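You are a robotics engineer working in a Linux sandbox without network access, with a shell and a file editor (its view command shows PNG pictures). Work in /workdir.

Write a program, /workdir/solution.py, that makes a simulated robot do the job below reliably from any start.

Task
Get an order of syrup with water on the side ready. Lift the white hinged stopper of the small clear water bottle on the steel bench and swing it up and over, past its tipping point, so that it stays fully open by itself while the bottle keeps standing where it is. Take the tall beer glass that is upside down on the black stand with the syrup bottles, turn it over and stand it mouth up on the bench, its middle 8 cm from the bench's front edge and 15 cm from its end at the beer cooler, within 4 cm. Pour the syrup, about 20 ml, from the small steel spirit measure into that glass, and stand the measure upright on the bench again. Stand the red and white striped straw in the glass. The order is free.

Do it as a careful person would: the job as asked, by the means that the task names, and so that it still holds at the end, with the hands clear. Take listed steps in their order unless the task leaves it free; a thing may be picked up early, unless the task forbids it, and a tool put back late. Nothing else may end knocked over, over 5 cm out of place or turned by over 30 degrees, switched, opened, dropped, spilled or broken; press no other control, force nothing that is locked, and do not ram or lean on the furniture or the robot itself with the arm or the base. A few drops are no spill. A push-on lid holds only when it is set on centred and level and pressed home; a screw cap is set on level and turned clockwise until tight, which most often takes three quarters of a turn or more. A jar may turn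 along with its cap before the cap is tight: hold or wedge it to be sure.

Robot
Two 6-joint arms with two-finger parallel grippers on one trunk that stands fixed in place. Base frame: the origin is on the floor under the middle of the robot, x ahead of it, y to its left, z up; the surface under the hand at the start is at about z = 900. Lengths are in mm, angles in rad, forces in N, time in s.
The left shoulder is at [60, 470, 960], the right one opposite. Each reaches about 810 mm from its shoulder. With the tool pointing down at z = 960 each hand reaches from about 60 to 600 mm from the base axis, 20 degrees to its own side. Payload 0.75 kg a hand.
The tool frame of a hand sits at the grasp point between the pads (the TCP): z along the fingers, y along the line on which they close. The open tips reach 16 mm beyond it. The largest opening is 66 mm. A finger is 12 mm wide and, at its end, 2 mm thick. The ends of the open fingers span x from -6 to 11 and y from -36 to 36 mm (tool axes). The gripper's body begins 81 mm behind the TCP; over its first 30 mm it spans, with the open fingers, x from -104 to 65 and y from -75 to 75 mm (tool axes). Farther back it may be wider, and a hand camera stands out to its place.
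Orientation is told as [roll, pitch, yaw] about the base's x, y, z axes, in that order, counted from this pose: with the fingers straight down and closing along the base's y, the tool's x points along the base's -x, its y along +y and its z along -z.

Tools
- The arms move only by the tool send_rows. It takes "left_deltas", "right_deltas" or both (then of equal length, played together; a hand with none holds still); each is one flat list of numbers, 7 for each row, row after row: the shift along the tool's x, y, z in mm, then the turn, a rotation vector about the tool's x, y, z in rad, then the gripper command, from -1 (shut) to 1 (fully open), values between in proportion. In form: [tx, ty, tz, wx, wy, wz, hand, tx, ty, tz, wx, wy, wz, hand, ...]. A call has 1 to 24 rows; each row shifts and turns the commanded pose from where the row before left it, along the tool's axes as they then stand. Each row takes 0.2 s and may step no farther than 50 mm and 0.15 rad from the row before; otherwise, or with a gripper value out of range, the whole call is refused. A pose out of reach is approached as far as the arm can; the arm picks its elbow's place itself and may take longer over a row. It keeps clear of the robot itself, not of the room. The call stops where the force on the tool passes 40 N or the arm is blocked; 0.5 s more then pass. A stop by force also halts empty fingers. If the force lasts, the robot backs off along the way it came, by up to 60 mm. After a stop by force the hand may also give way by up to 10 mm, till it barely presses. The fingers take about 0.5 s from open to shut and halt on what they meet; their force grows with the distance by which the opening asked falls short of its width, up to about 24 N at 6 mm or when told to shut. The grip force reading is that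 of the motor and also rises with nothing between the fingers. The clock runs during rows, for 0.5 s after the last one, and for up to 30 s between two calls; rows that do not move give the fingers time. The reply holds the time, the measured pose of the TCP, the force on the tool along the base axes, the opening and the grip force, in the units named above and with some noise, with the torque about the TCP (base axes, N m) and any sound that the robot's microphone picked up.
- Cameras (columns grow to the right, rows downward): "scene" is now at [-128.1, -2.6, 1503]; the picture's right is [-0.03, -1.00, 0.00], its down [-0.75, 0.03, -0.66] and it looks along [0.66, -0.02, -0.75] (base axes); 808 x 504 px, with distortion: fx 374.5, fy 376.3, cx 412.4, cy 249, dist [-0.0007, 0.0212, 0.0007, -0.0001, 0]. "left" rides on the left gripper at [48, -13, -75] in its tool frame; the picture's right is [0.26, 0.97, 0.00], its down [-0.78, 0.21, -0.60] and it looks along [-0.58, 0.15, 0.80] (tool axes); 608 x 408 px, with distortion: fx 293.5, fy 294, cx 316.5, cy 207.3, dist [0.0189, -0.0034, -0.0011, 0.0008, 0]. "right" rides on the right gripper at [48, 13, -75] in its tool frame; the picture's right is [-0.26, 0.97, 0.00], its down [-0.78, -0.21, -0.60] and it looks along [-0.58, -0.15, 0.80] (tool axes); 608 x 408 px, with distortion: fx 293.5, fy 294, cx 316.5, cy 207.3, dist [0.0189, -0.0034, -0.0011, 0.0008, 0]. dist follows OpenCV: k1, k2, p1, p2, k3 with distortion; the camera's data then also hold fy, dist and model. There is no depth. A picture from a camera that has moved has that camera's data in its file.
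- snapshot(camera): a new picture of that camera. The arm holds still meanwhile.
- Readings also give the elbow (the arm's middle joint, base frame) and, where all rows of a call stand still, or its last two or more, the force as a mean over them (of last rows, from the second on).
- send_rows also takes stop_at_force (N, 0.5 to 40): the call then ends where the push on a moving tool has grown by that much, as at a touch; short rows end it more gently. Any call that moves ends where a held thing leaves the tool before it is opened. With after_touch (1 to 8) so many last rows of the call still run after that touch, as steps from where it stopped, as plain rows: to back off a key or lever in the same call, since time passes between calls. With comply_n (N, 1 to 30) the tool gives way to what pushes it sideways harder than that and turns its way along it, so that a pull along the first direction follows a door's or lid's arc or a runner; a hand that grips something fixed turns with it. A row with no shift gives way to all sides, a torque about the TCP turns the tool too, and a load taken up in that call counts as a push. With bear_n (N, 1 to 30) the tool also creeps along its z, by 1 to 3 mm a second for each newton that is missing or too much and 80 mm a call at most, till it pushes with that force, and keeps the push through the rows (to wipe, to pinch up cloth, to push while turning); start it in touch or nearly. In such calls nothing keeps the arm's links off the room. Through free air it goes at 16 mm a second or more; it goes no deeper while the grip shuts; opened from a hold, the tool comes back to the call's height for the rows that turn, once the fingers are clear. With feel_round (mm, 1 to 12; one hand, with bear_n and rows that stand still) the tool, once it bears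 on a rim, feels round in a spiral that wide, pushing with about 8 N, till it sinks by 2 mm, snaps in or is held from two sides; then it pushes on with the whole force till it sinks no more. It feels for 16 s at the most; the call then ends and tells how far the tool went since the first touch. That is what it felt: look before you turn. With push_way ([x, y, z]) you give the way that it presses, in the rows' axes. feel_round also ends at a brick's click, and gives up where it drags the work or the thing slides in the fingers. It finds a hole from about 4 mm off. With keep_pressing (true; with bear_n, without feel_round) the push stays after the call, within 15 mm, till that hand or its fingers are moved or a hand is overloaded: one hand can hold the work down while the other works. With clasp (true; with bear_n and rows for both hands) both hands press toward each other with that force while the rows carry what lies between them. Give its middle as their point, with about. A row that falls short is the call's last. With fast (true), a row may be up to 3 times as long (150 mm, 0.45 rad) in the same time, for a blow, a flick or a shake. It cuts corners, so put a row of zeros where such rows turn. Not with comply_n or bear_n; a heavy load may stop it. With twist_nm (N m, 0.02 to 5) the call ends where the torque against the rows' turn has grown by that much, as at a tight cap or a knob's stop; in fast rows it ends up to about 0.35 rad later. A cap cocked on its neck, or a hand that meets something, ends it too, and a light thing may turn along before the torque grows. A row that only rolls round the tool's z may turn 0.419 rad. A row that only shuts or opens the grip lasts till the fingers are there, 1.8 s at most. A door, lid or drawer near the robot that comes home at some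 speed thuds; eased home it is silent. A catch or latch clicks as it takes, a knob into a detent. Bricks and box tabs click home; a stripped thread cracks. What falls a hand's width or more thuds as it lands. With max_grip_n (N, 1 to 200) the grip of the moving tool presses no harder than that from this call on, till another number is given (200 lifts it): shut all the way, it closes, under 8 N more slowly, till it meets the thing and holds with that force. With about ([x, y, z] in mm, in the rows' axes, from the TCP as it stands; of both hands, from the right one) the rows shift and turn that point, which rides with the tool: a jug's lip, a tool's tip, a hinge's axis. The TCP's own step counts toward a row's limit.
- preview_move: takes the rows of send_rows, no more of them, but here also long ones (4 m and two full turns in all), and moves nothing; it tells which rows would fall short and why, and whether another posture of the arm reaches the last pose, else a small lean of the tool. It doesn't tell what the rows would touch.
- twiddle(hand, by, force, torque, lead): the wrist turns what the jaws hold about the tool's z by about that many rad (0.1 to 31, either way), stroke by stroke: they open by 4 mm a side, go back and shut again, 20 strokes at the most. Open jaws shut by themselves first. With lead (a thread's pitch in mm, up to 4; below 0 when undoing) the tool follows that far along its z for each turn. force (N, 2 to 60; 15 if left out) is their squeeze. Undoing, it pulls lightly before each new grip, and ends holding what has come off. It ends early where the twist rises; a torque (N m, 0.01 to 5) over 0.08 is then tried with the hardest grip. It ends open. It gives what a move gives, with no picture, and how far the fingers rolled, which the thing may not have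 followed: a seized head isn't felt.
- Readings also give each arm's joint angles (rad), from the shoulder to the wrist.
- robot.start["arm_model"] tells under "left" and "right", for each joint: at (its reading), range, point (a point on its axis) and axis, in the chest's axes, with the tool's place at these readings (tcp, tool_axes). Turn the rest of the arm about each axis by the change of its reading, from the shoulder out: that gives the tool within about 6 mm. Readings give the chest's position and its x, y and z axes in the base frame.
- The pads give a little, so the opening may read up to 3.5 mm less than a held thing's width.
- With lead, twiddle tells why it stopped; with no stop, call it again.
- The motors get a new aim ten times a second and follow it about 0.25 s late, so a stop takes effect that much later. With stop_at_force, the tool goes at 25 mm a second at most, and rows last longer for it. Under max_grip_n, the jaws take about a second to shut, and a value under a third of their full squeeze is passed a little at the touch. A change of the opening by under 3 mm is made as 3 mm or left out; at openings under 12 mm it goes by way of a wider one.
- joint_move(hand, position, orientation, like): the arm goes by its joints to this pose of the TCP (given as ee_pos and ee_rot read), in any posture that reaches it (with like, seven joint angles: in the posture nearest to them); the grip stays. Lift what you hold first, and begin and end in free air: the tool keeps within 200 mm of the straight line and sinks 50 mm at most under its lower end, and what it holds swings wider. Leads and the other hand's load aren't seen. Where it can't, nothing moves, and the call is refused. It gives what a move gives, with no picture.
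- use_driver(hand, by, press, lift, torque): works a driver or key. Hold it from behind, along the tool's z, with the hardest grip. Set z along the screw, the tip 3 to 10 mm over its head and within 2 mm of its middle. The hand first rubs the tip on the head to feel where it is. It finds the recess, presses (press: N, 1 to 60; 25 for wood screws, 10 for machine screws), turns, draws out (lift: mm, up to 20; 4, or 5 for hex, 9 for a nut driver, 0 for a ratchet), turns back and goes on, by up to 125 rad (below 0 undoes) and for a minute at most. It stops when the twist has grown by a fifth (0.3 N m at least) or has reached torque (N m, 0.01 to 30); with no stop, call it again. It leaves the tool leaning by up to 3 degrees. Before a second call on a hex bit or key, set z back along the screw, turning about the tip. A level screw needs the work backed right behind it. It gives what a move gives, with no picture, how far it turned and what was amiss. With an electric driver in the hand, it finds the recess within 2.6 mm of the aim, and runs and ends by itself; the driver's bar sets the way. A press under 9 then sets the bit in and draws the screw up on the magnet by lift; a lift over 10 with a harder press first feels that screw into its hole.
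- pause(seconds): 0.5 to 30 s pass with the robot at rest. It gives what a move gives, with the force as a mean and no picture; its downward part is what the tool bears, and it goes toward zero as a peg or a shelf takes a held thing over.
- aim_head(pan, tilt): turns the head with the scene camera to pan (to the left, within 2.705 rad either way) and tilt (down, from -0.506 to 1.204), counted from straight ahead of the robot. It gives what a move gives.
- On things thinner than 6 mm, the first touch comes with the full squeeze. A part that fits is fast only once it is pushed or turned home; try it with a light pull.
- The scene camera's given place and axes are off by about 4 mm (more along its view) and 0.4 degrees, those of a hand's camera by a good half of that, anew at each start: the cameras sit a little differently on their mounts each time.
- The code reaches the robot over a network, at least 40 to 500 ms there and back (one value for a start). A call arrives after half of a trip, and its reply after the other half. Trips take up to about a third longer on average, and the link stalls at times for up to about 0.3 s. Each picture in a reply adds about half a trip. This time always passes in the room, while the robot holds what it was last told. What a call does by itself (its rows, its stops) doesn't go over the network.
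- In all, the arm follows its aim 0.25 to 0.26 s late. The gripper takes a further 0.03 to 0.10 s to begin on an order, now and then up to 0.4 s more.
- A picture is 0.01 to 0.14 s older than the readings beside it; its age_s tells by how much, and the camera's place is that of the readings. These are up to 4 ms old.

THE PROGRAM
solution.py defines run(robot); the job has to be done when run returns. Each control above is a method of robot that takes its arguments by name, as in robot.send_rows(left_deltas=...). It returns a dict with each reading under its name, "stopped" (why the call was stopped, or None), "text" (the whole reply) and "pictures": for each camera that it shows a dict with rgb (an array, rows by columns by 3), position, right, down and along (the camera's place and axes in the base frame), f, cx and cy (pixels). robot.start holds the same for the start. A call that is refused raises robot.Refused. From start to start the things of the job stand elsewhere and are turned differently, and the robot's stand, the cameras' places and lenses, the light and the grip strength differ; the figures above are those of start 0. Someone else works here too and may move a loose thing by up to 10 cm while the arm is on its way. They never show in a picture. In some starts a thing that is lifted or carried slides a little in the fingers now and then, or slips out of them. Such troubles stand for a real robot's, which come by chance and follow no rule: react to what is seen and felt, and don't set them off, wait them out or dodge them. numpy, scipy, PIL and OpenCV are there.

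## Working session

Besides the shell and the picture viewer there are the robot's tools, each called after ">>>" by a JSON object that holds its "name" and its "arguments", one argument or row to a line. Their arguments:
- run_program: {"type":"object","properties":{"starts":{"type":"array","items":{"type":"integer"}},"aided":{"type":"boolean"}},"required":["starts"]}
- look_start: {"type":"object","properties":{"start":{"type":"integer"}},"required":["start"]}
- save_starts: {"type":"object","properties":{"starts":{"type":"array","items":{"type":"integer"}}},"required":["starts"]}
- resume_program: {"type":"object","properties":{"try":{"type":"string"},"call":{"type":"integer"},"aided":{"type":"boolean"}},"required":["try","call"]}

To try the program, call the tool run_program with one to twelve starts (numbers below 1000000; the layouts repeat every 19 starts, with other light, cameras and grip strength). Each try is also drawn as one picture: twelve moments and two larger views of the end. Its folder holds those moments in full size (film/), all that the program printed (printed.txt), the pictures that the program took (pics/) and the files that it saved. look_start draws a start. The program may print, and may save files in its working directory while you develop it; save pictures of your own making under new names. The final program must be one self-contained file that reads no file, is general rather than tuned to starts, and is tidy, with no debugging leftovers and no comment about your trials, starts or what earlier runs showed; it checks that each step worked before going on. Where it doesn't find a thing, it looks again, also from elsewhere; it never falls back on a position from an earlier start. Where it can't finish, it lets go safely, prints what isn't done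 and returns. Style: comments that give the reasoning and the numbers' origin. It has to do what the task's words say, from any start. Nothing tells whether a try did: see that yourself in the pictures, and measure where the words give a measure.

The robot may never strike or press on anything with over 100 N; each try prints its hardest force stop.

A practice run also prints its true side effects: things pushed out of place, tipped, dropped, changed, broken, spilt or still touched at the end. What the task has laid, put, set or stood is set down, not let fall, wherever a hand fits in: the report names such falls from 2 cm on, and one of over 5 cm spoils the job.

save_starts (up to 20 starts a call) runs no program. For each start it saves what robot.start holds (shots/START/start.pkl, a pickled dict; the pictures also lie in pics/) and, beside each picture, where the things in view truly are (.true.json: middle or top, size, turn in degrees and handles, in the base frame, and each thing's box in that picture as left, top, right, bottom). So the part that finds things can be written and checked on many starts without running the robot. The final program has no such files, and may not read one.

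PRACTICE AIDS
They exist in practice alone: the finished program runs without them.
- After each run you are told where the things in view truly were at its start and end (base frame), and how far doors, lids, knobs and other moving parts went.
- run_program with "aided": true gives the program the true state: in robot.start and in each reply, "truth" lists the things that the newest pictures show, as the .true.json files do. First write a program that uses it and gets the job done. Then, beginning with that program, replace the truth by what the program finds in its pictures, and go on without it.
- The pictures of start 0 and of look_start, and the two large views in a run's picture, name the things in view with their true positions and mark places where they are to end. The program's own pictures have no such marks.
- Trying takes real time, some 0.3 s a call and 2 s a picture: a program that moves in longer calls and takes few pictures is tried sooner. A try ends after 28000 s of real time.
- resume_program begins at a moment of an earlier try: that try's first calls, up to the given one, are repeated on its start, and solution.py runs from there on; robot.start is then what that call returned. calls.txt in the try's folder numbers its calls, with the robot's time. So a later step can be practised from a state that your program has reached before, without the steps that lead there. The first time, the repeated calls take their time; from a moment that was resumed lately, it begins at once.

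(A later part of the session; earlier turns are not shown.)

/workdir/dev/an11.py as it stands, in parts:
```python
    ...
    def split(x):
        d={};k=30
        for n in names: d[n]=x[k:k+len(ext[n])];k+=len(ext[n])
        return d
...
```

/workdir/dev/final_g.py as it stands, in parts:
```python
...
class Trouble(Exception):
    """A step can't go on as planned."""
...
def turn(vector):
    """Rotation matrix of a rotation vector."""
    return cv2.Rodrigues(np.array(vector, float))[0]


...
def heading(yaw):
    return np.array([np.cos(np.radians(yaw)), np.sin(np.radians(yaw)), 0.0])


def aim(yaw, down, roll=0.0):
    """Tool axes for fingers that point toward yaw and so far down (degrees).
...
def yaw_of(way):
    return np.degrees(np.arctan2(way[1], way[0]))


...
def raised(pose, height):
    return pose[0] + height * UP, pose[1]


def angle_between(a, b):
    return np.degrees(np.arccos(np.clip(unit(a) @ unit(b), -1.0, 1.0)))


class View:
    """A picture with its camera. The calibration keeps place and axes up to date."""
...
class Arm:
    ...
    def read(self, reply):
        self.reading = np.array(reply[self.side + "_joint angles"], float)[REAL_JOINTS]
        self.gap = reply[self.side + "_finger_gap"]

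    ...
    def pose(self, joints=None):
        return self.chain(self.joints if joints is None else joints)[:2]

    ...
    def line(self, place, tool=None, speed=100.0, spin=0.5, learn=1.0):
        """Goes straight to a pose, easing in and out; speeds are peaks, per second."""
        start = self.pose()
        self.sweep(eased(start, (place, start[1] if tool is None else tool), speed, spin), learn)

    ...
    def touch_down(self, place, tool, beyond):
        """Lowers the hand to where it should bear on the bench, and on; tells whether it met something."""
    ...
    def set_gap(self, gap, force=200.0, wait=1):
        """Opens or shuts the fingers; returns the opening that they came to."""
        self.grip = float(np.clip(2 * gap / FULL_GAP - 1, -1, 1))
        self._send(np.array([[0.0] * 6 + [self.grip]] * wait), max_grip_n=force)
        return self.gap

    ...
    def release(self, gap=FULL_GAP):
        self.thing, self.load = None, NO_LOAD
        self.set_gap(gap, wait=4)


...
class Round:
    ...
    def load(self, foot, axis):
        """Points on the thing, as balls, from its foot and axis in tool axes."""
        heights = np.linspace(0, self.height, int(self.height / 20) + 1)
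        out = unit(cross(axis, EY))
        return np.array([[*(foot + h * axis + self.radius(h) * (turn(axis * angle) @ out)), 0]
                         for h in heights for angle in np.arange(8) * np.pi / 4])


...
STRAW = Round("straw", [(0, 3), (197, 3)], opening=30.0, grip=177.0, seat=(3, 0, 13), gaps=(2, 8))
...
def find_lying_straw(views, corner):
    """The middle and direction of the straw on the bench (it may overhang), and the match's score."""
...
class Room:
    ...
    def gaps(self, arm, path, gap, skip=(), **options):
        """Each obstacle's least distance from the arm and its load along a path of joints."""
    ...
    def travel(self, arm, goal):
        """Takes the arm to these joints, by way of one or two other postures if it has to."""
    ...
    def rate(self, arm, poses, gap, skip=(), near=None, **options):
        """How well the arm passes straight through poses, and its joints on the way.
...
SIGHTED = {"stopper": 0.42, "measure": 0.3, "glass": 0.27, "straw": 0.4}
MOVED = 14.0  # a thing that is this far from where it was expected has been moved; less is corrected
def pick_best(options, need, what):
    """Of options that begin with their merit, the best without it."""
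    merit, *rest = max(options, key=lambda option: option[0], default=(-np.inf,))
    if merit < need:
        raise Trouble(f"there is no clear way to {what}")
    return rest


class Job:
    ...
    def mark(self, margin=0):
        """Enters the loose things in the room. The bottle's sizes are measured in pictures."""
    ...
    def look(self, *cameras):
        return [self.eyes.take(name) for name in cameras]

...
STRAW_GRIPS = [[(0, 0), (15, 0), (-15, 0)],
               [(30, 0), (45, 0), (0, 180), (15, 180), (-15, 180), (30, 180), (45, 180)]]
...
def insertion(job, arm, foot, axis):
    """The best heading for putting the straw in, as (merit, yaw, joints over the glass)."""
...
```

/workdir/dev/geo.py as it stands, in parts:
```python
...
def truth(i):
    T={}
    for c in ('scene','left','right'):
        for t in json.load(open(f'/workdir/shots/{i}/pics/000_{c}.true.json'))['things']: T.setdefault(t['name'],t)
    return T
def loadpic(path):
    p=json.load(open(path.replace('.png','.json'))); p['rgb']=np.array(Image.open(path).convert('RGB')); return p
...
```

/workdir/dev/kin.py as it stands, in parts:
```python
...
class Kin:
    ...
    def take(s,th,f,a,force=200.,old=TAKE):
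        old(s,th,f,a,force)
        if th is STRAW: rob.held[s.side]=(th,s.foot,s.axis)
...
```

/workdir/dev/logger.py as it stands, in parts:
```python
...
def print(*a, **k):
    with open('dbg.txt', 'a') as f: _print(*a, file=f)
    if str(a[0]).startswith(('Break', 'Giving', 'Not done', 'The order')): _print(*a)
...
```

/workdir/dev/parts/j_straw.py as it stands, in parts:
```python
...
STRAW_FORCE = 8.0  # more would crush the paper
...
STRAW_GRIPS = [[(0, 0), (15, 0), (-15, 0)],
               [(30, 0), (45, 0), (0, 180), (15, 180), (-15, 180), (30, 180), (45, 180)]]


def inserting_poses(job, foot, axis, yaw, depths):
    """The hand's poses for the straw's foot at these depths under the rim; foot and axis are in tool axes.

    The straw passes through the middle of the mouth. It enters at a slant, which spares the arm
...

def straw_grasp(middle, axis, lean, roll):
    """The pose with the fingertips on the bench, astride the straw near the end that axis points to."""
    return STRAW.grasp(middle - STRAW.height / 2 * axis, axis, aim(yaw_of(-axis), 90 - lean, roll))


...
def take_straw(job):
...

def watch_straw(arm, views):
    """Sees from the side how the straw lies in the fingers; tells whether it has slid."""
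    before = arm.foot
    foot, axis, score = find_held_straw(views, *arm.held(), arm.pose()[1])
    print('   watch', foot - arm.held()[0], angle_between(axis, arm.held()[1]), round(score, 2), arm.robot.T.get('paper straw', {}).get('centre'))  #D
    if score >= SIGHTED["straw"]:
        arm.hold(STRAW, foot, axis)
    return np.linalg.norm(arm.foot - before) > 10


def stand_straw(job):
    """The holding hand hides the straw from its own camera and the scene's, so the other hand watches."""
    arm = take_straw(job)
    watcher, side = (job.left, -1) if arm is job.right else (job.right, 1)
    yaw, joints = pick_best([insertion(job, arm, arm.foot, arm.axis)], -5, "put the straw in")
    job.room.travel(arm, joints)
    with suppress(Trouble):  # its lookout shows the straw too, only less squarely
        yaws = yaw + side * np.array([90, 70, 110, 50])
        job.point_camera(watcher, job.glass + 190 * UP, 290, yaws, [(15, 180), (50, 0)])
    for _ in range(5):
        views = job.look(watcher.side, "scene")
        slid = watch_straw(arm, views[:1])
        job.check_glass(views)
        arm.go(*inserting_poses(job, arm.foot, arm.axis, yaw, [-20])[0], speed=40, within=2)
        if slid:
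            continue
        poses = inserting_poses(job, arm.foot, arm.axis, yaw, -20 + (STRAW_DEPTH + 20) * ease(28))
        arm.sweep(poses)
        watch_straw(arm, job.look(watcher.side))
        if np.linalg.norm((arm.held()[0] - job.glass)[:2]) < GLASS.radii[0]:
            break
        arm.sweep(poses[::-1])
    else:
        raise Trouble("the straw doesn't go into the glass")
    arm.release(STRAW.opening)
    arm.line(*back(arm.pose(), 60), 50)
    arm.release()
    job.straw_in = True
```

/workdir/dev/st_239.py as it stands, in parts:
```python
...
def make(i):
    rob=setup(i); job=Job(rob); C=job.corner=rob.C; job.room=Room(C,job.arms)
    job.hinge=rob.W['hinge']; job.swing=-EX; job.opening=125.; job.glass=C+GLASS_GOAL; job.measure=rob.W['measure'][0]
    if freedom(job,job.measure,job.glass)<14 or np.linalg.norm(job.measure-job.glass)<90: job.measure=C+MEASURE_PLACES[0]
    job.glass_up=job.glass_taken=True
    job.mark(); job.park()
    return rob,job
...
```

```bash
cd /workdir/dev; cat > st_mc10.py <<'E'
from st_mc2 import *
H=pickle.load(open('/tmp/h_a.pkl','rb'))+pickle.load(open('/tmp/h_b.pkl','rb'))
part=int(sys.argv[1]); jobs={}; out=[]; LATER={}
GR=sum(STRAW_GRIPS,[])
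for i,mid,way,best in H[part::2]:
    if i not in jobs: jobs[i]=make(i)
    rob,job=jobs[i]; job.straw=mid,way; res={}; job.mark()
    for arm,g,s,cant,at in product((job.right,job.left),GR,(1,-1),(0,10,-10,15,-15,20,-20),(78.5,39,0,-39,-78)):
        axis=s*way; tool=turn(np.radians(cant)*axis)@aim(yaw_of(-axis),90-g[0],g[1])
        gr=mid+at*axis-tool@STRAW.seat,tool; foot,ax=gr[1].T@(mid-98.5*axis-gr[0]),gr[1].T@axis
        m,path=job.room.rate(arm,[raised(gr,60),gr],STRAW.opening,("bench","straw","other arm"))
        if m>-10:
            key=i,arm.side,g
            if at>78 and key not in LATER: LATER[key]=insertion(job,arm,foot,ax)[0]
            res[arm.side,g,s,cant,at]=m,(LATER[key]+8 if at>78 else -99)
    out.append((i,mid-job.corner,best,res))
pickle.dump(out,open(f'/tmp/r_{part}.pkl','wb'))
E
time (OMP_NUM_THREADS=1 python3 st_mc10.py 0 > /tmp/mc_a.txt &  OMP_NUM_THREADS=1 python3 st_mc10.py 1 > /tmp/mc_b.txt; wait)
cat > st_mc11.py <<'E'
import pickle,numpy as np
R=sorted(pickle.load(open('/tmp/r_0.pkl','rb'))+pickle.load(open('/tmp/r_1.pkl','rb')),key=lambda r:(r[0],r[2][0]))
sets={}
for reloc in (0,1):
  for S in (0,10,15,20):
    sets[S,reloc]=lambda k,v,S=S,reloc=reloc:(v[0] if reloc else min(v)) if abs(k[3])<=S else -99
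print(list(sets)); T=[]
for i,m,b,res in R:
    row=[max([(f(k,v),k) for k,v in res.items()],default=(-99,None)) for f in sets.values()]; T.append([r[0] for r in row])
    print(i,np.round(m[:2]),'%.0f'%b[0],np.round(T[-1]),row[2][1],row[6][1])
print((np.array(T)<0).sum(0),(np.array(T)<3).sum(0))
E
python3 st_mc11.py
```

```text
[(0, 0), (10, 0), (15, 0), (20, 0), (0, 1), (10, 1), (15, 1), (20, 1)]
0 [ 134. -224.] -26 [-99. -99. -99. -99. -99.  -3.   0.   4.] ('right', (45, 180), -1, -20, -39) ('left', (15, 0), -1, 15, -39)
0 [ 132. -224.] -25 [-99. -99. -99. -99. -99.  -2.   0.   4.] ('right', (45, 180), -1, -15, -39) ('left', (15, 0), -1, 15, -39)
0 [ 141. -229.] -23 [-99. -99. -99. -99. -99.  -1.   2.   2.] ('right', (45, 180), -1, -20, -39) ('right', (15, 180), -1, -15, 0)
0 [ 142. -229.] -23 [-99. -99. -99. -99. -99.  -1.   2.   2.] ('right', (45, 0), -1, -10, -39) ('left', (0, 0), -1, 15, 0)
0 [ 116. -210.] -22 [-99. -10. -10. -10.  -9.  -2.  -2.   6.] ('left', (-15, 180), 1, -10, 78.5) ('right', (0, 0), 1, 10, 0)
0 [ 116. -211.] -21 [-99. -10. -10. -10. -99.  -2.  -2.   5.] ('left', (-15, 180), 1, -10, 78.5) ('right', (0, 0), 1, 15, 0)
0 [ 126. -228.] -20 [-99.  -7.  -6.  -6. -99.   1.   3.   3.] ('left', (45, 180), -1, -15, 78.5) ('left', (30, 180), -1, -15, -39)
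0 [ 141. -233.] -19 [-99. -99. -99. -99. -99.   2.   2.   3.] ('right', (45, 180), -1, -10, -39) ('right', (15, 180), -1, -10, 0)
0 [ 136. -235.] -19 [-99. -99.  -7.  -7.  -9.   1.   1.   1.] ('left', (45, 180), -1, -15, 78.5) ('right', (15, 180), -1, -10, 0)
0 [ 103. -205.] -10 [-1. -0.  0.  3. -1. -0.  0.  3.] ('left', (-15, 180), 1, -15, 78.5) ('left', (15, 0), -1, 15, -78)
0 [ 105. -218.] -8 [1. 2. 2. 3. 1. 2. 2. 3.] ('left', (45, 180), -1, -15, 78.5) ('left', (45, 180), -1, -15, 78.5)
0 [ 104. -217.] -8 [1. 2. 2. 3. 1. 2. 2. 3.] ('left', (45, 180), -1, -15, 78.5) ('left', (45, 180), -1, -15, 78.5)
0 [  97. -199.] -4 [5. 6. 6. 6. 5. 6. 6. 6.] ('left', (45, 180), -1, -15, 78.5) ('left', (45, 180), -1, -15, 78.5)
0 [  94. -200.] -1 [8. 8. 8. 9. 8. 8. 8. 9.] ('left', (45, 180), -1, -15, 78.5) ('left', (45, 180), -1, -15, 78.5)
0 [  95. -196.] -1 [8. 8. 8. 9. 8. 8. 8. 9.] ('left', (45, 180), -1, -15, 78.5) ('left', (45, 180), -1, -15, 78.5)
0 [  91. -197.] 3 [12. 12. 12. 12. 12. 12. 12. 12.] ('left', (45, 180), -1, -15, 78.5) ('left', (45, 180), -1, -15, 78.5)
3 [ 213. -353.] -0 [ 9. 14. 14. 15.  9. 14. 14. 15.] ('left', (45, 0), -1, -15, 78.5) ('right', (45, 0), -1, -15, 78.5)
3 [ 212. -355.] 1 [10. 15. 16. 16. 10. 15. 16. 16.] ('left', (45, 0), -1, -15, 78.5) ('right', (45, 0), -1, -15, 78.5)
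6 [ 146. -195.] -3 [6. 8. 9. 9. 6. 8. 9. 9.] ('right', (45, 0), -1, -15, 78.5) ('right', (45, 0), -1, -15, 78.5)
11 [ 231. -430.] -inf [-99. -99. -99.  -1. -99.   7.  19.  23.] ('right', (45, 180), -1, -15, -39) ('right', (15, 0), -1, -15, 0)
11 [ 214. -445.] -inf [-99.  -4.   8.  14.   8.  23.  30.  30.] ('right', (-15, 0), -1, -15, 78.5) ('right', (15, 0), 1, 15, -39)
11 [ 234. -419.] -31 [-99. -99. -99. -99. -99. -99.   9.  16.] ('right', (45, 180), -1, -20, -39) ('right', (45, 0), -1, -15, -39)
11 [ 222. -427.] -28 [-99. -99. -99.  -3. -99.   6.  14.  26.] ('right', (45, 180), -1, -15, -39) ('right', (15, 0), -1, -15, 0)
11 [ 225. -399.] -27 [-99. -10.  -7.  -7. -99. -10.  -7.   8.] ('left', (45, 180), -1, -15, 78.5) ('left', (45, 180), -1, -15, 78.5)
11 [ 221. -425.] -25 [-99. -99. -99.  -5. -99.   3.  15.  23.] ('right', (45, 180), -1, -15, -39) ('right', (30, 180), -1, -15, -39)
11 [ 214. -432.] -25 [-99. -99.  -4.   4. -99.  16.  19.  28.] ('right', (-15, 0), -1, -15, 78.5) ('right', (0, 0), 1, 15, 0)
11 [ 214. -432.] -24 [-99. -99.  -4.   5. -99.  16.  20.  28.] ('right', (-15, 0), -1, -15, 78.5) ('right', (0, 180), -1, -15, 0)
11 [ 211. -433.] -22 [-99. -99.  -2.   6. -99.  18.  23.  28.] ('right', (-15, 0), -1, -15, 78.5) ('right', (0, 180), -1, -15, 0)
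11 [ 216. -422.] -19 [-99.  -9.  -9.  -6. -99.  -2.  19.  24.] ('left', (45, 180), -1, -10, 78.5) ('right', (30, 0), -1, -15, -39)
11 [ 216. -409.] -17 [-8. -3. -2. -2. -8. -3.  9. 21.] ('left', (45, 180), -1, -15, 78.5) ('right', (30, 0), -1, -15, -39)
11 [ 210. -383.] -16 [-7. -6. -6. -5. -7. -6. -6.  5.] ('left', (45, 180), -1, -15, 78.5) ('left', (45, 180), -1, -15, 78.5)
11 [ 214. -413.] -14 [-5. -3. -1. -1. -5. -3. 10. 23.] ('left', (45, 180), -1, -15, 78.5) ('right', (30, 0), -1, -15, -39)
11 [ 205. -378.] -13 [-4. -4. -3. -3. -4. -4. -3.  5.] ('left', (45, 0), -1, -15, 78.5) ('left', (45, 0), -1, -15, 78.5)
11 [ 203. -384.] -13 [-4.  1.  1.  2. -4.  1.  1.  8.] ('left', (45, 180), -1, -15, 78.5) ('right', (45, 0), -1, -15, 78.5)
11 [ 221. -468.] -12 [-6. 14. 19. 24.  4. 30. 30. 30.] ('right', (0, 0), -1, -15, 78.5) ('right', (15, 180), 1, 15, -78)
11 [ 199. -440.] -11 [-2.  1. 10. 14.  1. 25. 30. 30.] ('right', (-15, 180), -1, -15, 78.5) ('right', (0, 180), -1, -15, 0)
11 [ 203. -379.] -11 [-2. -1. -1.  0. -2. -1. -1.  8.] ('left', (45, 180), -1, -15, 78.5) ('left', (45, 180), -1, -15, 78.5)
11 [ 207. -418.] -11 [-2.  0.  0.  0. -2.  8. 14. 26.] ('left', (45, 180), -1, -10, 78.5) ('right', (-15, 0), 1, 15, 39)
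11 [ 201. -367.] -11 [-2. -1. -1. -0. -2. -1. -1. -0.] ('left', (45, 0), -1, -15, 78.5) ('left', (45, 0), -1, -15, 78.5)
11 [ 199. -426.] -8 [ 1.  4.  4.  8.  1. 12. 26. 30.] ('left', (45, 180), -1, -10, 78.5) ('right', (0, 0), -1, -15, 0)
11 [ 194. -435.] -6 [ 3.  4.  9. 14.  3. 24. 30. 30.] ('right', (-15, 0), -1, -15, 78.5) ('right', (0, 180), 1, 15, 0)
11 [ 205. -460.] -5 [-2. 14. 20. 24.  6. 30. 30. 30.] ('right', (0, 0), -1, -15, 78.5) ('right', (30, 0), 1, 15, -78)
11 [ 202. -415.] -5 [ 4.  5.  5.  5.  4.  5. 19. 24.] ('left', (45, 180), -1, -10, 78.5) ('right', (15, 180), -1, -15, -39)
11 [ 193. -439.] -5 [ 4.  5. 12. 14.  4. 30. 30. 30.] ('right', (-15, 180), -1, -15, 78.5) ('right', (0, 180), 1, 15, 0)
11 [ 201. -413.] -5 [ 4.  8.  8.  8.  4.  8. 22. 27.] ('left', (45, 180), -1, -10, 78.5) ('right', (15, 180), -1, -15, -39)
11 [ 193. -436.] -5 [ 4.  5. 10. 14.  4. 29. 30. 30.] ('right', (-15, 0), -1, -15, 78.5) ('right', (0, 180), 1, 15, 0)
11 [ 186. -394.] -5 [ 4. 20. 21. 21.  4. 20. 21. 25.] ('left', (45, 180), -1, -15, 78.5) ('right', (45, 180), -1, -15, 78.5)
11 [ 194. -453.] -4 [-1. 14. 19. 24. 18. 30. 30. 30.] ('right', (0, 0), -1, -15, 78.5) ('right', (15, 180), 1, 15, -39)
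11 [ 194. -454.] -4 [-1. 14. 19. 24. 18. 30. 30. 30.] ('right', (0, 0), -1, -15, 78.5) ('right', (15, 180), 1, 15, -39)
11 [ 186. -397.] -3 [ 6. 19. 19. 19.  6. 19. 19. 23.] ('left', (45, 180), -1, -10, 78.5) ('left', (45, 180), -1, -10, 78.5)
11 [ 189. -401.] -2 [ 7. 20. 20. 20.  7. 20. 20. 23.] ('left', (45, 180), -1, -10, 78.5) ('left', (45, 180), -1, -10, 78.5)
11 [ 189. -442.] -1 [ 8. 10. 14. 19.  8. 30. 30. 30.] ('right', (-15, 180), -1, -15, 78.5) ('right', (0, 180), 1, 15, 0)
11 [ 189. -447.] -1 [ 8. 14. 17. 22. 20. 30. 30. 30.] ('right', (15, 0), -1, -15, 78.5) ('right', (45, 0), 1, 15, -78)
11 [ 183. -398.] -1 [ 8. 22. 22. 22.  8. 22. 22. 26.] ('left', (45, 180), -1, -10, 78.5) ('left', (45, 180), -1, -10, 78.5)
11 [ 181. -380.] -1 [ 8. 20. 20. 21.  8. 20. 20. 21.] ('left', (45, 0), -1, -15, 78.5) ('right', (45, 180), -1, -15, 78.5)
11 [ 180. -378.] 0 [ 9. 20. 21. 21.  9. 20. 21. 21.] ('left', (45, 0), -1, -15, 78.5) ('right', (45, 180), -1, -15, 78.5)
11 [ 184. -400.] 1 [10. 22. 22. 22. 10. 22. 22. 25.] ('left', (45, 180), -1, -10, 78.5) ('left', (45, 180), -1, -10, 78.5)
11 [ 178. -393.] 1 [10. 24. 26. 26. 10. 24. 26. 26.] ('left', (45, 180), -1, -15, 78.5) ('left', (45, 180), -1, -15, 78.5)
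11 [ 191. -412.] 1 [10. 14. 14. 14. 10. 14. 23. 30.] ('left', (45, 180), -1, -10, 78.5) ('right', (-15, 180), 1, 15, 39)
13 [ 157. -261.] -2 [ 4.  7. 18. 18. 23. 25. 25. 26.] ('right', (30, 0), 1, 15, 78.5) ('right', (45, 180), 1, -15, 78.5)
13 [ 157. -263.] -0 [ 6.  8. 18. 18. 24. 26. 27. 27.] ('right', (30, 0), 1, 15, 78.5) ('right', (45, 180), 1, -15, 78.5)
[33 26 24 20 27 16  7  1] [37 31 29 25 31 22 17  7]
real	2m14.620s
user	4m12.121s
sys	0m0.229s
```

```bash
cd /workdir/runs; grep -l "straw isn't where" */printed.txt | cut -d/ -f1 | tr '\n' ' '; echo; grep -B1 -H "straw isn't where" */printed.txt | grep "straw again"; echo; cat */printed.txt | grep -h "^Breaking off" | sed 's/[0-9.]\+/N/g' | sort | uniq -c | sort -rn; for r in 026 027 028 030 031 032 033 034 035 036 037 038 039 040 041 042 048; do grep -H "^Breaking" ${r}_*/printed.txt 2>/dev/null; done
```

```text
026_start151 027_start164 028_start170 033_start183 034_start193 035_start102 037_start206 037_start209 040_start217 040_start221 042_start226 042_start234 048_start237 048_start239 048_start240 

     19 Breaking off stand_straw: the straw isn't where it wasN
      8 Breaking off stand_straw: there is no clear way to take the strawN
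      8 Breaking off stand_straw: the fingers shut to N mm, so not on the strawN
      8 Breaking off stand_glass: there is no clear way to take the glassN
      5 Breaking off stand_straw: the right hand felt no bench under itN
      5 Breaking off stand_straw: the right arm has no way to [ N  N N]N
      3 Breaking off stand_straw: the glass isn't where it wasN
      2 Breaking off stand_glass: the glass isn't where it wasN
      1 Breaking off stand_straw: the right arm has no way to [ N -N  N]N
      1 Breaking off stand_glass: there is no clear way to stand the glass on the benchN
      1 Breaking off stand_glass: the left hand felt no bench under itN
      1 Breaking off stand_glass: the glass has slipped out of the fingersN
      1 Breaking off pour_syrup: there is no clear way to pourN
      1 Breaking off pour_syrup: the measure keeps sliding in the fingersN
026_start151/printed.txt:Breaking off stand_straw: the straw isn't where it was.
027_start164/printed.txt:Breaking off stand_straw: the straw isn't where it was.
028_start170/printed.txt:Breaking off stand_straw: the straw isn't where it was.
028_start174/printed.txt:Breaking off stand_glass: there is no clear way to take the glass.
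028_start174/printed.txt:Breaking off stand_glass: there is no clear way to take the glass.
028_start174/printed.txt:Breaking off stand_glass: there is no clear way to take the glass.
028_start174/printed.txt:Breaking off stand_glass: there is no clear way to take the glass.
028_start174/printed.txt:Breaking off stand_glass: there is no clear way to take the glass.
033_start183/printed.txt:Breaking off stand_straw: the straw isn't where it was.
034_start193/printed.txt:Breaking off stand_straw: the straw isn't where it was.
034_start193/printed.txt:Breaking off stand_straw: there is no clear way to take the straw.
034_start193/printed.txt:Breaking off stand_straw: there is no clear way to take the straw.
034_start193/printed.txt:Breaking off stand_straw: there is no clear way to take the straw.
034_start193/printed.txt:Breaking off stand_straw: there is no clear way to take the straw.
034_start194/printed.txt:Breaking off stand_glass: the glass has slipped out of the fingers.
035_start100/printed.txt:Breaking off stand_straw: the right arm has no way to [ 342.  130. 1106.].
035_start100/printed.txt:Breaking off stand_straw: the right arm has no way to [ 342.  134. 1104.].
035_start100/printed.txt:Breaking off stand_straw: the right arm has no way to [ 343.  134. 1106.].
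035_start100/printed.txt:Breaking off stand_straw: the right arm has no way to [ 342.  134. 1095.].
035_start100/printed.txt:Breaking off stand_straw: the right arm has no way to [ 343.  136. 1106.].
035_start102/printed.txt:Breaking off stand_straw: the straw isn't where it was.
035_start102/printed.txt:Breaking off stand_straw: the straw isn't where it was.
035_start102/printed.txt:Breaking off stand_straw: the straw isn't where it was.
035_start102/printed.txt:Breaking off stand_straw: the straw isn't where it was.
035_start102/printed.txt:Breaking off stand_straw: the straw isn't where it was.
035_start108/printed.txt:Breaking off stand_straw: the glass isn't where it was.
035_start108/printed.txt:Breaking off stand_straw: the glass isn't where it was.
035_start108/printed.txt:Breaking off stand_straw: the glass isn't where it was.
037_start204/printed.txt:Breaking off pour_syrup: the measure keeps sliding in the fingers.
037_start206/printed.txt:Breaking off stand_straw: the straw isn't where it was.
037_start209/printed.txt:Breaking off stand_straw: the straw isn't where it was.
040_start217/printed.txt:Breaking off stand_straw: the straw isn't where it was.
040_start221/printed.txt:Breaking off stand_straw: the straw isn't where it was.
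042_start215/printed.txt:Breaking off stand_glass: the glass isn't where it was.
042_start226/printed.txt:Breaking off stand_straw: the straw isn't where it was.
042_start234/printed.txt:Breaking off stand_straw: the straw isn't where it was.
048_start237/printed.txt:Breaking off stand_straw: the straw isn't where it was.
048_start239/printed.txt:Breaking off stand_straw: the straw isn't where it was.
048_start239/printed.txt:Breaking off stand_straw: there is no clear way to take the straw.
048_start239/printed.txt:Breaking off stand_straw: there is no clear way to take the straw.
048_start239/printed.txt:Breaking off stand_straw: there is no clear way to take the straw.
048_start239/printed.txt:Breaking off stand_straw: there is no clear way to take the straw.
048_start240/printed.txt:Breaking off stand_straw: the straw isn't where it was.
```

```bash
cd /workdir/dev; cat > st_sh.py <<'E'
import glob,sys
src='\n'.join(open(f).read() for f in sorted(glob.glob('/workdir/dev/parts/*.py'))); exec(compile(src,'s','exec'))
from geo import loadpic,truth
for r in '026_start151 027_start164 028_start170 033_start183 034_start193 037_start206 037_start209 040_start217 040_start221 042_start226 042_start234 048_start237 048_start239 048_start240'.split():
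    i=int(r.split('start')[1]); bx,by,_=truth(i%19)['steel work bench']['top']; C=np.array([bx-360,by+750,900.])
    seen=[]
    for f in sorted(glob.glob(f'/workdir/runs/{r}/pics/*_scene.png')):
        m,w,s=find_lying_straw([View('scene',loadpic(f))],C)
        if s>.6 and (not seen or np.linalg.norm(m-seen[-1][0])>25): seen.append((m,yaw_of(w)))
    print(r,i%19,[(np.round(m-C)[:2].tolist(),round(y)) for m,y in seen], [(round(np.linalg.norm(b[0]-a[0])),round(yaw_of(b[0]-a[0]))) for a,b in zip(seen,seen[1:])],flush=True)
E
python3 st_sh.py
```

```text
026_start151 18 [([70.0, -386.0], 174), ([92.0, -446.0], 5), ([224.0, -119.0], 8)] [(64, -70), (353, 68)]
027_start164 12 [([64.0, -342.0], 152), ([114.0, -325.0], 152), ([432.0, -21.0], 31), ([226.0, -94.0], 27)] [(53, 19), (440, 44), (218, -160)]
028_start170 18 [([66.0, -390.0], 174), ([97.0, -458.0], 5), ([205.0, -120.0], 9)] [(75, -65), (354, 72)]
033_start183 12 [([74.0, -343.0], 152), ([34.0, -405.0], 162), ([89.0, -423.0], 162), ([219.0, -135.0], 7)] [(74, -123), (58, -18), (316, 66)]
034_start193 3 [([131.0, -391.0], 173), ([171.0, -355.0], 173)] [(54, 42)]
037_start206 16 [([38.0, -396.0], 90), ([32.0, -488.0], 90), ([426.0, -84.0], 5), ([182.0, -133.0], 8)] [(92, -94), (565, 46), (249, -169)]
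037_start209 0 [([55.0, -273.0], 149), ([102.0, -340.0], 149), ([392.0, -130.0], 177), ([183.0, -150.0], 1)] [(82, -54), (358, 36), (209, -175)]
040_start217 8 [([44.0, -405.0], 47), ([80.0, -450.0], 51), ([202.0, -130.0], 6)] [(58, -52), (343, 69)]
040_start221 12 [([52.0, -333.0], 153), ([72.0, -313.0], 150), ([411.0, -16.0], 31), ([371.0, -35.0], 31), ([191.0, -125.0], 14)] [(28, 45), (451, 41), (45, -155), (201, -153)]
042_start226 17 [([74.0, -425.0], 174), ([105.0, -506.0], 8), ([190.0, -123.0], 11)] [(87, -69), (392, 78)]
042_start234 6 [([64.0, -252.0], 9), ([159.0, -253.0], 10), ([412.0, -19.0], 32), ([178.0, -109.0], 28)] [(95, -1), (345, 43), (251, -159)]
048_start237 9 [([50.0, -462.0], 39), ([112.0, -474.0], 39), ([183.0, -130.0], 10)] [(63, -11), (350, 78)]
048_start239 11 [([143.0, -438.0], 141), ([149.0, -322.0], 142), ([178.0, -346.0], 141)] [(117, 87), (38, -39)]
048_start240 12 [([56.0, -335.0], 152), ([80.0, -307.0], 148), ([416.0, -11.0], 32), ([200.0, -121.0], 14)] [(37, 49), (448, 41), (243, -153)]
```

```bash
cd /workdir/dev; cat > st_mc10.py <<'E'
from st_mc2 import *
H=pickle.load(open('/tmp/h_a.pkl','rb'))+pickle.load(open('/tmp/h_b.pkl','rb'))
part=int(sys.argv[1]); jobs={}; out=[]; LATER={}
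GR=[(l,r) for l in (0,15,30,45) for r in (0,180)]
for i,mid,way,best in H[part::2]:
    if i not in jobs: jobs[i]=make(i)
    rob,job=jobs[i]; job.straw=mid,way; res={}; job.mark()
    for arm,g,s,skew,at in product((job.right,job.left),GR,(1,-1),(0,15,-15,30,-30,45,-45),(78.5,39,0,-39,-78)):
        axis=s*way; tool=aim(yaw_of(-axis)+skew,90-g[0],g[1])
        gr=mid+at*axis-tool@STRAW.seat,tool
        m,path=job.room.rate(arm,[raised(gr,60),gr],STRAW.opening,("bench","straw","other arm"))
        if m>-10: res[arm.side,g,s,skew,at]=m
    out.append((i,mid-job.corner,best,res))
pickle.dump(out,open(f'/tmp/r_{part}.pkl','wb'))
E
time (OMP_NUM_THREADS=1 python3 st_mc10.py 0 > /tmp/mc_a.txt &  OMP_NUM_THREADS=1 python3 st_mc10.py 1 > /tmp/mc_b.txt; wait)
cat > st_mc11.py <<'E'
import pickle,numpy as np
R=sorted(pickle.load(open('/tmp/r_0.pkl','rb'))+pickle.load(open('/tmp/r_1.pkl','rb')),key=lambda r:(r[0],r[2][0]))
sets={}
for reloc in (0,1):
  for S in (0,15,30,45):
    sets[S,reloc]=lambda k,v,S=S,reloc=reloc:v if abs(k[3])<=S and (reloc or k[4]>78) else -99
print(list(sets)); T=[]
for i,m,b,res in R:
    row=[max([(f(k,v),k) for k,v in res.items()],default=(-99,None)) for f in sets.values()]; T.append([r[0] for r in row])
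    if T[-1][0]<3: print(i,np.round(m[:2]),'%.0f'%b[0],np.round(T[-1]),row[6][1],row[7][1])
print((np.array(T)<0).sum(0),(np.array(T)<3).sum(0))
E
python3 st_mc11.py
```

```text
[(0, 0), (15, 0), (30, 0), (45, 0), (0, 1), (15, 1), (30, 1), (45, 1)]
0 [ 134. -224.] -26 [-99. -99. -99. -99. -99.  -1.  -1.   7.] ('left', (30, 0), -1, 15, -39) ('right', (45, 180), -1, 45, -39)
0 [ 132. -224.] -25 [-99. -99. -99. -99. -99.  -1.  -1.   7.] ('left', (30, 0), -1, 15, -39) ('right', (45, 180), -1, 45, -39)
0 [ 141. -229.] -23 [-99. -99. -99. -99. -99.  -4.  -4.   4.] ('left', (30, 0), -1, 15, -39) ('left', (30, 180), -1, -45, -39)
0 [ 142. -229.] -23 [-99. -99. -99. -10. -99.  -4.  -4.   4.] ('left', (15, 0), -1, 15, 0) ('left', (30, 180), -1, -45, -39)
0 [ 116. -210.] -22 [-99. -99.  -7.  -2.  -9.  -1.  -1.  -1.] ('left', (15, 0), -1, 15, -39) ('left', (15, 0), -1, 15, -39)
0 [ 116. -211.] -21 [-99. -99.  -6.  -2. -99.   1.   1.   1.] ('left', (15, 0), -1, 15, -39) ('left', (15, 0), -1, 15, -39)
0 [ 126. -228.] -20 [-99.  -8.  -6.  -3. -99.  -7.  -6.   9.] ('right', (45, 0), -1, 30, 78.5) ('right', (45, 180), -1, 45, -39)
0 [ 141. -233.] -19 [-99. -99.  -9.  -6. -99.  -2.  -2.   3.] ('left', (15, 0), -1, 15, 0) ('left', (30, 180), -1, -45, -39)
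0 [ 136. -235.] -19 [-99. -99.  -5.  -3.  -9.  -7.  -1.   1.] ('right', (45, 0), -1, 30, -39) ('left', (45, 180), -1, 45, 39)
0 [ 103. -205.] -10 [-1.  2.  7. 11. -1.  2.  7. 11.] ('right', (45, 0), -1, 30, 78.5) ('left', (45, 0), -1, 45, 78.5)
0 [ 105. -218.] -8 [ 1.  2.  6. 10.  1.  2.  6. 10.] ('right', (45, 0), -1, 30, 78.5) ('right', (45, 180), -1, 45, 78.5)
0 [ 104. -217.] -8 [ 1.  3.  7. 11.  1.  3.  7. 11.] ('right', (45, 0), -1, 30, 78.5) ('right', (45, 180), -1, 45, 78.5)
11 [ 231. -430.] -inf [-99. -99.   9.  18. -99.   4.   9.  25.] ('right', (45, 180), -1, 30, 78.5) ('right', (45, 0), 1, -45, -78)
11 [ 214. -445.] -inf [-99.   5.  24.  30.   8.  11.  30.  30.] ('right', (45, 0), 1, -30, -78) ('right', (45, 180), -1, 45, 78.5)
11 [ 234. -419.] -31 [-99. -99.   2.   7. -99.  -5.  10.  16.] ('right', (45, 0), -1, 30, -39) ('right', (45, 0), 1, -45, -78)
11 [ 222. -427.] -28 [-99.  -0.  15.  19. -99.  -0.  20.  25.] ('right', (45, 0), 1, -30, -78) ('right', (45, 0), 1, -45, -78)
11 [ 225. -399.] -27 [-99. -99.  -7.  -6. -99. -99.  -7.  12.] ('right', (45, 0), -1, 30, -78) ('right', (45, 180), 1, -45, -39)
11 [ 221. -425.] -25 [-99.  -2.  14.  18. -99.  -2.  18.  23.] ('right', (45, 0), 1, -30, -78) ('right', (45, 0), 1, -45, -78)
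11 [ 214. -432.] -25 [-99.   6.  24.  28. -99.   9.  27.  30.] ('right', (45, 0), 1, -30, -78) ('right', (45, 0), 1, -45, -78)
11 [ 214. -432.] -24 [-99.   6.  24.  28. -99.  10.  27.  30.] ('right', (45, 0), 1, -30, -78) ('right', (45, 0), 1, -45, -78)
11 [ 211. -433.] -22 [-99.   9.  26.  30. -99.  13.  29.  30.] ('right', (45, 0), 1, -30, -78) ('right', (45, 180), -1, 45, 78.5)
11 [ 216. -422.] -19 [-99.   4.  14.  18. -99.   4.  16.  23.] ('right', (45, 0), 1, -30, -78) ('right', (30, 180), 1, -45, -39)
11 [ 216. -409.] -17 [-8.  1.  4.  8. -8.  1.  7. 22.] ('right', (45, 180), 1, -30, -78) ('right', (45, 0), 1, -45, -39)
11 [ 210. -383.] -16 [-7. -6. -3.  1. -7. -6. -2. 11.] ('right', (45, 180), -1, 30, -78) ('right', (45, 180), -1, 45, -78)
11 [ 214. -413.] -14 [-5.  5.  7. 12. -5.  5. 11. 24.] ('right', (45, 180), 1, -30, -78) ('right', (30, 180), 1, -45, -39)
11 [ 205. -378.] -13 [-4. -2.  1.  6. -4. -2.  1. 14.] ('right', (45, 180), -1, 30, 78.5) ('right', (45, 0), -1, 45, -78)
11 [ 203. -384.] -13 [-4.  1.  4.  8. -4.  1.  4. 18.] ('right', (45, 180), -1, 30, 78.5) ('right', (45, 0), -1, 45, -78)
11 [ 221. -468.] -12 [-6.  6. 26. 30.  4. 24. 29. 30.] ('right', (45, 0), -1, 30, 0) ('right', (45, 180), -1, 45, 78.5)
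11 [ 199. -440.] -11 [-2. 19. 30. 30.  1. 19. 30. 30.] ('right', (45, 180), -1, 30, 78.5) ('right', (45, 180), 1, -45, -78)
11 [ 203. -379.] -11 [-2.  0.  4.  8. -2.  0.  4. 15.] ('right', (45, 180), -1, 30, 78.5) ('right', (45, 180), -1, 45, -78)
11 [ 207. -418.] -11 [-2. 13. 15. 19. -2. 13. 19. 30.] ('right', (45, 180), 1, -30, -78) ('right', (30, 180), 1, -45, -39)
11 [ 201. -367.] -11 [-2.  2.  6.  8. -2.  2.  6.  8.] ('left', (45, 180), -1, 30, 78.5) ('right', (45, 180), -1, 45, 78.5)
11 [ 199. -426.] -8 [ 1. 20. 26. 30.  1. 20. 28. 30.] ('right', (45, 180), 1, -30, -78) ('right', (45, 180), 1, -45, -78)
11 [ 194. -435.] -6 [ 3. 23. 30. 30.  3. 23. 30. 30.] ('right', (45, 180), 1, -30, -78) ('right', (45, 180), 1, -30, -78)
11 [ 205. -460.] -5 [-2. 16. 30. 30.  6. 22. 30. 30.] ('right', (45, 180), -1, 30, 78.5) ('right', (45, 180), -1, 45, 78.5)
[31 16 11 10 27 14 10  1] [35 22 13 11 31 21 12  3]
real	1m19.685s
user	2m28.683s
sys	0m0.128s
```

```bash
cd /workdir/dev; rm -rf parts_g; cp -r parts parts_g; python3 - <<'E'
s=open('parts/j_straw.py').read()
a=s.index('def straw_grasp('); b=s.index('def watch_straw(')
new='''def straw_grasp(middle, axis, lean, roll, skew=0, along=STRAW.grip - STRAW.height / 2):
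    """The pose with the fingertips on the bench, astride the straw, so far along axis from its middle."""
    tool = aim(yaw_of(-axis) + skew, 90 - lean, roll)
    return middle + along * axis - tool @ STRAW.seat, tool


def rate_grip(job, arm, axis, grip, opening, later=np.inf):
    """How well the hand comes down on the straw, given the merit of what follows, and its joints on the way.

    Leaning takes up to a third off the merit. Each earlier try halves it, so that what has failed
    isn't just repeated.
    """
    grasp = straw_grasp(job.straw[0], axis, *grip)
    merit, path = job.room.rate(arm, [raised(grasp, 60), grasp], opening, BESIDE_STRAW)
    return min(merit, later) * (1 - abs(grip[0]) / 150) / 2 ** job.straw_tries[arm.side, grip], path


def plan_straw(job):
    """The hand, the end and the grip with the most room for taking the straw and for putting it in."""
    (middle, way), options = job.straw, []
    for grips in STRAW_GRIPS:
        for arm, grip in product((job.right, job.left), grips):
            place, tool = straw_grasp(middle, way, *grip)
            later = insertion(job, arm, tool.T @ (middle - STRAW.height / 2 * way - place), tool.T @ way)[0]
            for axis in (way, -way):
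                merit, path = rate_grip(job, arm, axis, grip, STRAW.opening, later + 8)
                options.append((merit, arm, axis, grip, path))
        if max(option[0] for option in options) >= 8:
            break
    return max(options, key=lambda option: option[0])


def pinch_straw(job, arm, axis, grip, path, opening, gap):
    """Shuts the fingers on the lying straw, to this gap or less; returns its middle and axis as last seen."""
    middle = job.straw[0]
    print('   straw plan', arm.side, axis, grip)  #D
    job.straw_tries[arm.side, grip] += 1
    arm.set_gap(opening)
    job.room.travel(arm, path[0])
    arm.line(*raised(straw_grasp(middle, axis, *grip), 20), 50)
    seen, way, score = find_lying_straw(job.look("scene", arm.side), job.corner)
    print('   straw again', seen - middle, way, round(score, 2))  #D
    way *= np.sign(way @ axis)
    if score < SIGHTED["straw"] or np.linalg.norm(seen - middle) > MOVED or angle_between(way, axis) > 10:
        raise Trouble("the straw isn't where it was")
    grasp = straw_grasp(seen, way, *grip)
    if grasp[0][0] > job.corner[0] + 5 and grasp[0][1] < job.corner[1] - 5:
        arm.touch_down(*raised(grasp, 6 * abs(grasp[1][2, 0])), 8)  # leaning tips, 12 wide, meet it by a corner
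    else:  # the end overhangs; only the fingertips meet, so any deeper the straw would be squeezed out
        arm.touch_down(*raised(grasp, -2), 0)
    for _ in range(5):  # the light grip can't drag the tips over the bench, so the hand eases off till they shut
        if arm.set_gap(0, STRAW_FORCE, 5) <= gap:
            break
        arm.line(*raised(arm.pose(), 0.7), 10, learn=0)
    print('   pinched', arm.gap)  #D
    return seen, way


def draw_out_straw(job):
    """Where neither end can be taken, pinches it anywhere and draws it to the free front of the bench.

    The pads turn it into line as they shut, or as soon as it has room to turn.
    """
    options = []
    for arm, sign, grip in product((job.right, job.left), (1, -1), DRAWING_GRIPS):
        axis, (skew, along) = sign * job.straw[1], grip[2:]
        merit, path = rate_grip(job, arm, axis, grip, DRAWING_GAP)
        if merit > 0:
            place, tool = straw_grasp(job.straw[0], axis, *grip)
            middle = job.straw[0] + along * (axis - heading(yaw_of(axis) + skew))
            for y in (-450, -390, -330):
                drawn = place + (job.corner + [70, y, 0] - middle) * [1, 1, 0], tool
                way = job.room.rate(arm, [(place, tool), drawn, raised(drawn, 60)], DRAWING_GAP, BESIDE_STRAW, path[-1])
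                options.append((min(merit, way[0]) * (1 - abs(skew) / 150), arm, axis, grip, path, drawn))
    arm, axis, grip, path, drawn = pick_best(options, 0, "take the straw")
    pinch_straw(job, arm, axis, grip, path, DRAWING_GAP, 20)  # the gap where it stays aslant by 45 degrees
    arm.line(*raised(arm.pose(), 8), 30)
    arm.line(*raised(drawn, 12), 50)
    arm.line(*raised(drawn, 5), 20)
    arm.release(STRAW.opening)
    arm.line(*raised(drawn, 60), 60)
    arm.release()


'''
s=s[:a]+new+s[b:]
s=s.replace('''    arm = take_straw(job)
''','''    merit, arm, *plan = plan_straw(job)
    print('   straw merit', merit)  #D
    if merit < 4:
        return draw_out_straw(job)
    middle, axis = pinch_straw(job, arm, *plan, STRAW.opening, STRAW.gaps[1])
    arm.take(STRAW, middle - STRAW.height / 2 * axis, axis, STRAW_FORCE)
    arm.line(*raised(arm.pose(), 60), 60)
''')
s=s.replace('''(30, 180), (45, 180)]]
''','''(30, 180), (45, 180)]]
# Grips that only serve to draw it out, with a skew to it and a place along it besides. Aslant
# by 45 degrees it needs 27 between the fingertips, and some more for errors.
DRAWING_GRIPS, DRAWING_GAP = list(product((15, 30, 45), (0, 180), range(-45, 46, 15), range(-78, 79, 39))), 38.0
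BESIDE_STRAW = ("bench", "straw", "other arm")  # what doesn't count as in the way there
''')
open('parts/j_straw.py','w').write(s)
E
cat > st_mc12.py <<'E'
# run the straw step on the hard cases in the stand-in
from st_mc2 import *
import io,contextlib
H=pickle.load(open('/tmp/h_a.pkl','rb'))+pickle.load(open('/tmp/h_b.pkl','rb'))
import kin
G=kin.__dict__
for i,mid,way,best in sorted(H,key=lambda h:(h[0],h[3][0]))[int(sys.argv[1])::2]:
    buf=io.StringIO(); t=time.time(); note=[]
    with contextlib.redirect_stdout(buf):
        rob,job=make(i); job.straw=mid,way; job.mark()
        def pb(options,need,what,old=pick_best):
            o=max(options,key=lambda o:o[0],default=None)
            note.append(o and (round(o[0],1),o[1].side,round(o[2]@way),o[3],np.round(o[5][0]-job.corner)[:2].tolist())); raise KeyboardInterrupt
        G['pick_best']=pb
        m=plan_straw(job)
        if m[0]<4:
            try: draw_out_straw(job)
            except KeyboardInterrupt: pass
        G['pick_best']=pick_best
    print(i,np.round(mid-job.corner)[:2],round(m[0],1),note,'%.0fs'%(time.time()-t),flush=True)
E
time (OMP_NUM_THREADS=1 python3 st_mc12.py 0 > /tmp/mc_a.txt &  OMP_NUM_THREADS=1 python3 st_mc12.py 1 > /tmp/mc_b.txt; wait); cat /tmp/mc_a.txt /tmp/mc_b.txt | sed 's/np.float64//g' | sort -n
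```

```text
0 [  91. -197.] 8.1 [] 5s
0 [  94. -200.] 5.4 [] 5s
0 [  95. -196.] 5.4 [] 5s
0 [  97. -199.] 3.7 [((8.0), 'right', -1, (45, 180, 45, 78), [-17.0, -472.0])] 10s
0 [ 103. -205.] -0.6 [((5.8), 'right', -1, (45, 180, 45, 78), [-17.0, -472.0])] 11s
0 [ 104. -217.] 0.9 [((5.3), 'right', -1, (45, 180, 45, 78), [-17.0, -472.0])] 11s
0 [ 105. -218.] 0.6 [((4.8), 'right', -1, (45, 180, 45, 78), [-17.0, -472.0])] 11s
0 [ 116. -210.] -9.0 [None] 10s
0 [ 116. -211.] -8.6 [((-8.6), 'right', -1, (45, 0, 15, -78), [138.0, -350.0])] 10s
0 [ 126. -228.] -9.3 [((3.5), 'right', -1, (45, 180, 45, -39), [97.0, -323.0])] 10s
0 [ 132. -224.] -14.8 [((2.3), 'right', -1, (45, 180, 45, -39), [97.0, -323.0])] 10s
0 [ 134. -224.] -15.7 [((1.8), 'right', -1, (45, 180, 45, -39), [97.0, -323.0])] 10s
0 [ 136. -235.] -14.1 [((0.5), 'right', -1, (45, 180, 45, 39), [21.0, -462.0])] 10s
0 [ 141. -229.] -18.2 [((-20.5), 'left', -1, (30, 180, -45, -39), [77.0, -359.0])] 10s
0 [ 141. -233.] -17.4 [((-19.7), 'left', -1, (30, 180, -45, -39), [77.0, -359.0])] 9s
0 [ 142. -229.] -18.7 [((-20.7), 'left', -1, (30, 180, -45, -39), [77.0, -359.0])] 9s
3 [ 212. -355.] 6.8 [] 4s
3 [ 213. -353.] 6.1 [] 4s
6 [ 146. -195.] 4.5 [] 5s
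11 [ 178. -393.] 7.0 [] 5s
11 [ 180. -378.] 6.5 [] 5s
11 [ 181. -380.] 5.7 [] 5s
11 [ 183. -398.] 5.7 [] 5s
11 [ 184. -400.] 6.9 [] 5s
11 [ 186. -394.] 3.1 [((12.8), 'right', 1, (30, 180, -45, 0), [71.0, -459.0])] 8s
11 [ 186. -397.] 4.1 [] 5s
11 [ 189. -401.] 4.9 [] 5s
11 [ 189. -442.] 5.4 [] 5s
11 [ 189. -447.] 5.7 [] 5s
11 [ 191. -412.] 7.0 [] 5s
11 [ 193. -436.] 3.0 [((18.8), 'right', 1, (30, 180, -30, -78), [45.0, -386.0])] 10s
11 [ 193. -439.] 2.5 [((19.2), 'right', 1, (30, 180, -30, -78), [45.0, -386.0])] 10s
11 [ 194. -435.] 2.0 [((17.7), 'right', 1, (30, 180, -30, -78), [45.0, -386.0])] 9s
11 [ 194. -453.] -0.9 [((21.6), 'right', -1, (15, 0, 30, 0), [70.0, -450.0])] 11s
11 [ 194. -454.] -0.7 [((21.6), 'right', -1, (15, 0, 30, 0), [70.0, -450.0])] 11s
11 [ 199. -426.] 0.5 [((15.3), 'right', 1, (45, 180, -30, -78), [46.0, -388.0])] 9s
11 [ 199. -440.] -1.5 [((18.7), 'right', 1, (30, 180, -30, -78), [45.0, -386.0])] 9s
11 [ 201. -367.] -1.1 [((3.9), 'right', -1, (45, 180, 45, 78), [-19.0, -459.0])] 6s
11 [ 201. -413.] 2.6 [((14.3), 'right', 1, (30, 180, -45, -39), [67.0, -420.0])] 7s
11 [ 202. -415.] 2.5 [((15.9), 'right', 1, (30, 180, -45, -39), [67.0, -420.0])] 7s
11 [ 203. -379.] -1.2 [((8.7), 'right', -1, (30, 0, 45, -78), [144.0, -442.0])] 6s
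11 [ 203. -384.] -3.1 [((8.9), 'right', -1, (30, 0, 45, -78), [144.0, -442.0])] 6s
11 [ 205. -378.] -3.1 [((7.8), 'right', -1, (30, 0, 45, -78), [144.0, -442.0])] 6s
11 [ 205. -460.] -2.2 [((21.6), 'right', -1, (15, 0, 30, 0), [70.0, -450.0])] 11s
11 [ 207. -418.] -1.1 [((16.8), 'right', 1, (30, 180, -45, -39), [67.0, -420.0])] 7s
11 [ 210. -383.] -5.1 [((5.9), 'right', -1, (45, 180, 45, -78), [136.0, -443.0])] 6s
11 [ 211. -433.] -8.9 [((15.8), 'right', 1, (45, 0, -30, -78), [45.0, -384.0])] 8s
11 [ 214. -413.] -3.4 [((13.6), 'right', 1, (30, 180, -45, -39), [67.0, -420.0])] 7s
11 [ 214. -432.] -10.7 [((15.0), 'right', 1, (45, 0, -30, -78), [45.0, -384.0])] 8s
11 [ 214. -432.] -10.9 [((14.7), 'right', 1, (45, 0, -30, -78), [45.0, -384.0])] 8s
11 [ 214. -445.] -inf [((17.1), 'right', 1, (30, 180, -30, -78), [45.0, -386.0])] 9s
11 [ 216. -409.] -5.4 [((12.0), 'right', 1, (30, 180, -45, -39), [67.0, -420.0])] 7s
11 [ 216. -422.] -7.3 [((13.0), 'right', 1, (30, 180, -45, -39), [67.0, -420.0])] 7s
11 [ 221. -425.] -11.3 [((10.8), 'right', 1, (45, 0, -45, -78), [63.0, -379.0])] 7s
11 [ 221. -468.] -4.9 [((18.9), 'right', -1, (30, 0, 30, 0), [66.0, -449.0])] 10s
11 [ 222. -427.] -13.1 [((11.8), 'right', 1, (45, 0, -45, -78), [63.0, -379.0])] 7s
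11 [ 225. -399.] -12.3 [((5.7), 'right', 1, (45, 180, -45, -39), [67.0, -422.0])] 6s
11 [ 231. -430.] -inf [((12.5), 'right', 1, (45, 0, -45, -78), [63.0, -379.0])] 7s
11 [ 234. -419.] -15.7 [((7.7), 'right', 1, (45, 0, -45, -78), [63.0, -379.0])] 6s
13 [ 157. -261.] 3.6 [((16.8), 'right', 1, (45, 180, -30, 78), [-10.0, -491.0])] 8s
13 [ 157. -263.] 4.5 [] 5s
real	3m49.697s
user	7m33.965s
sys	0m0.236s
```

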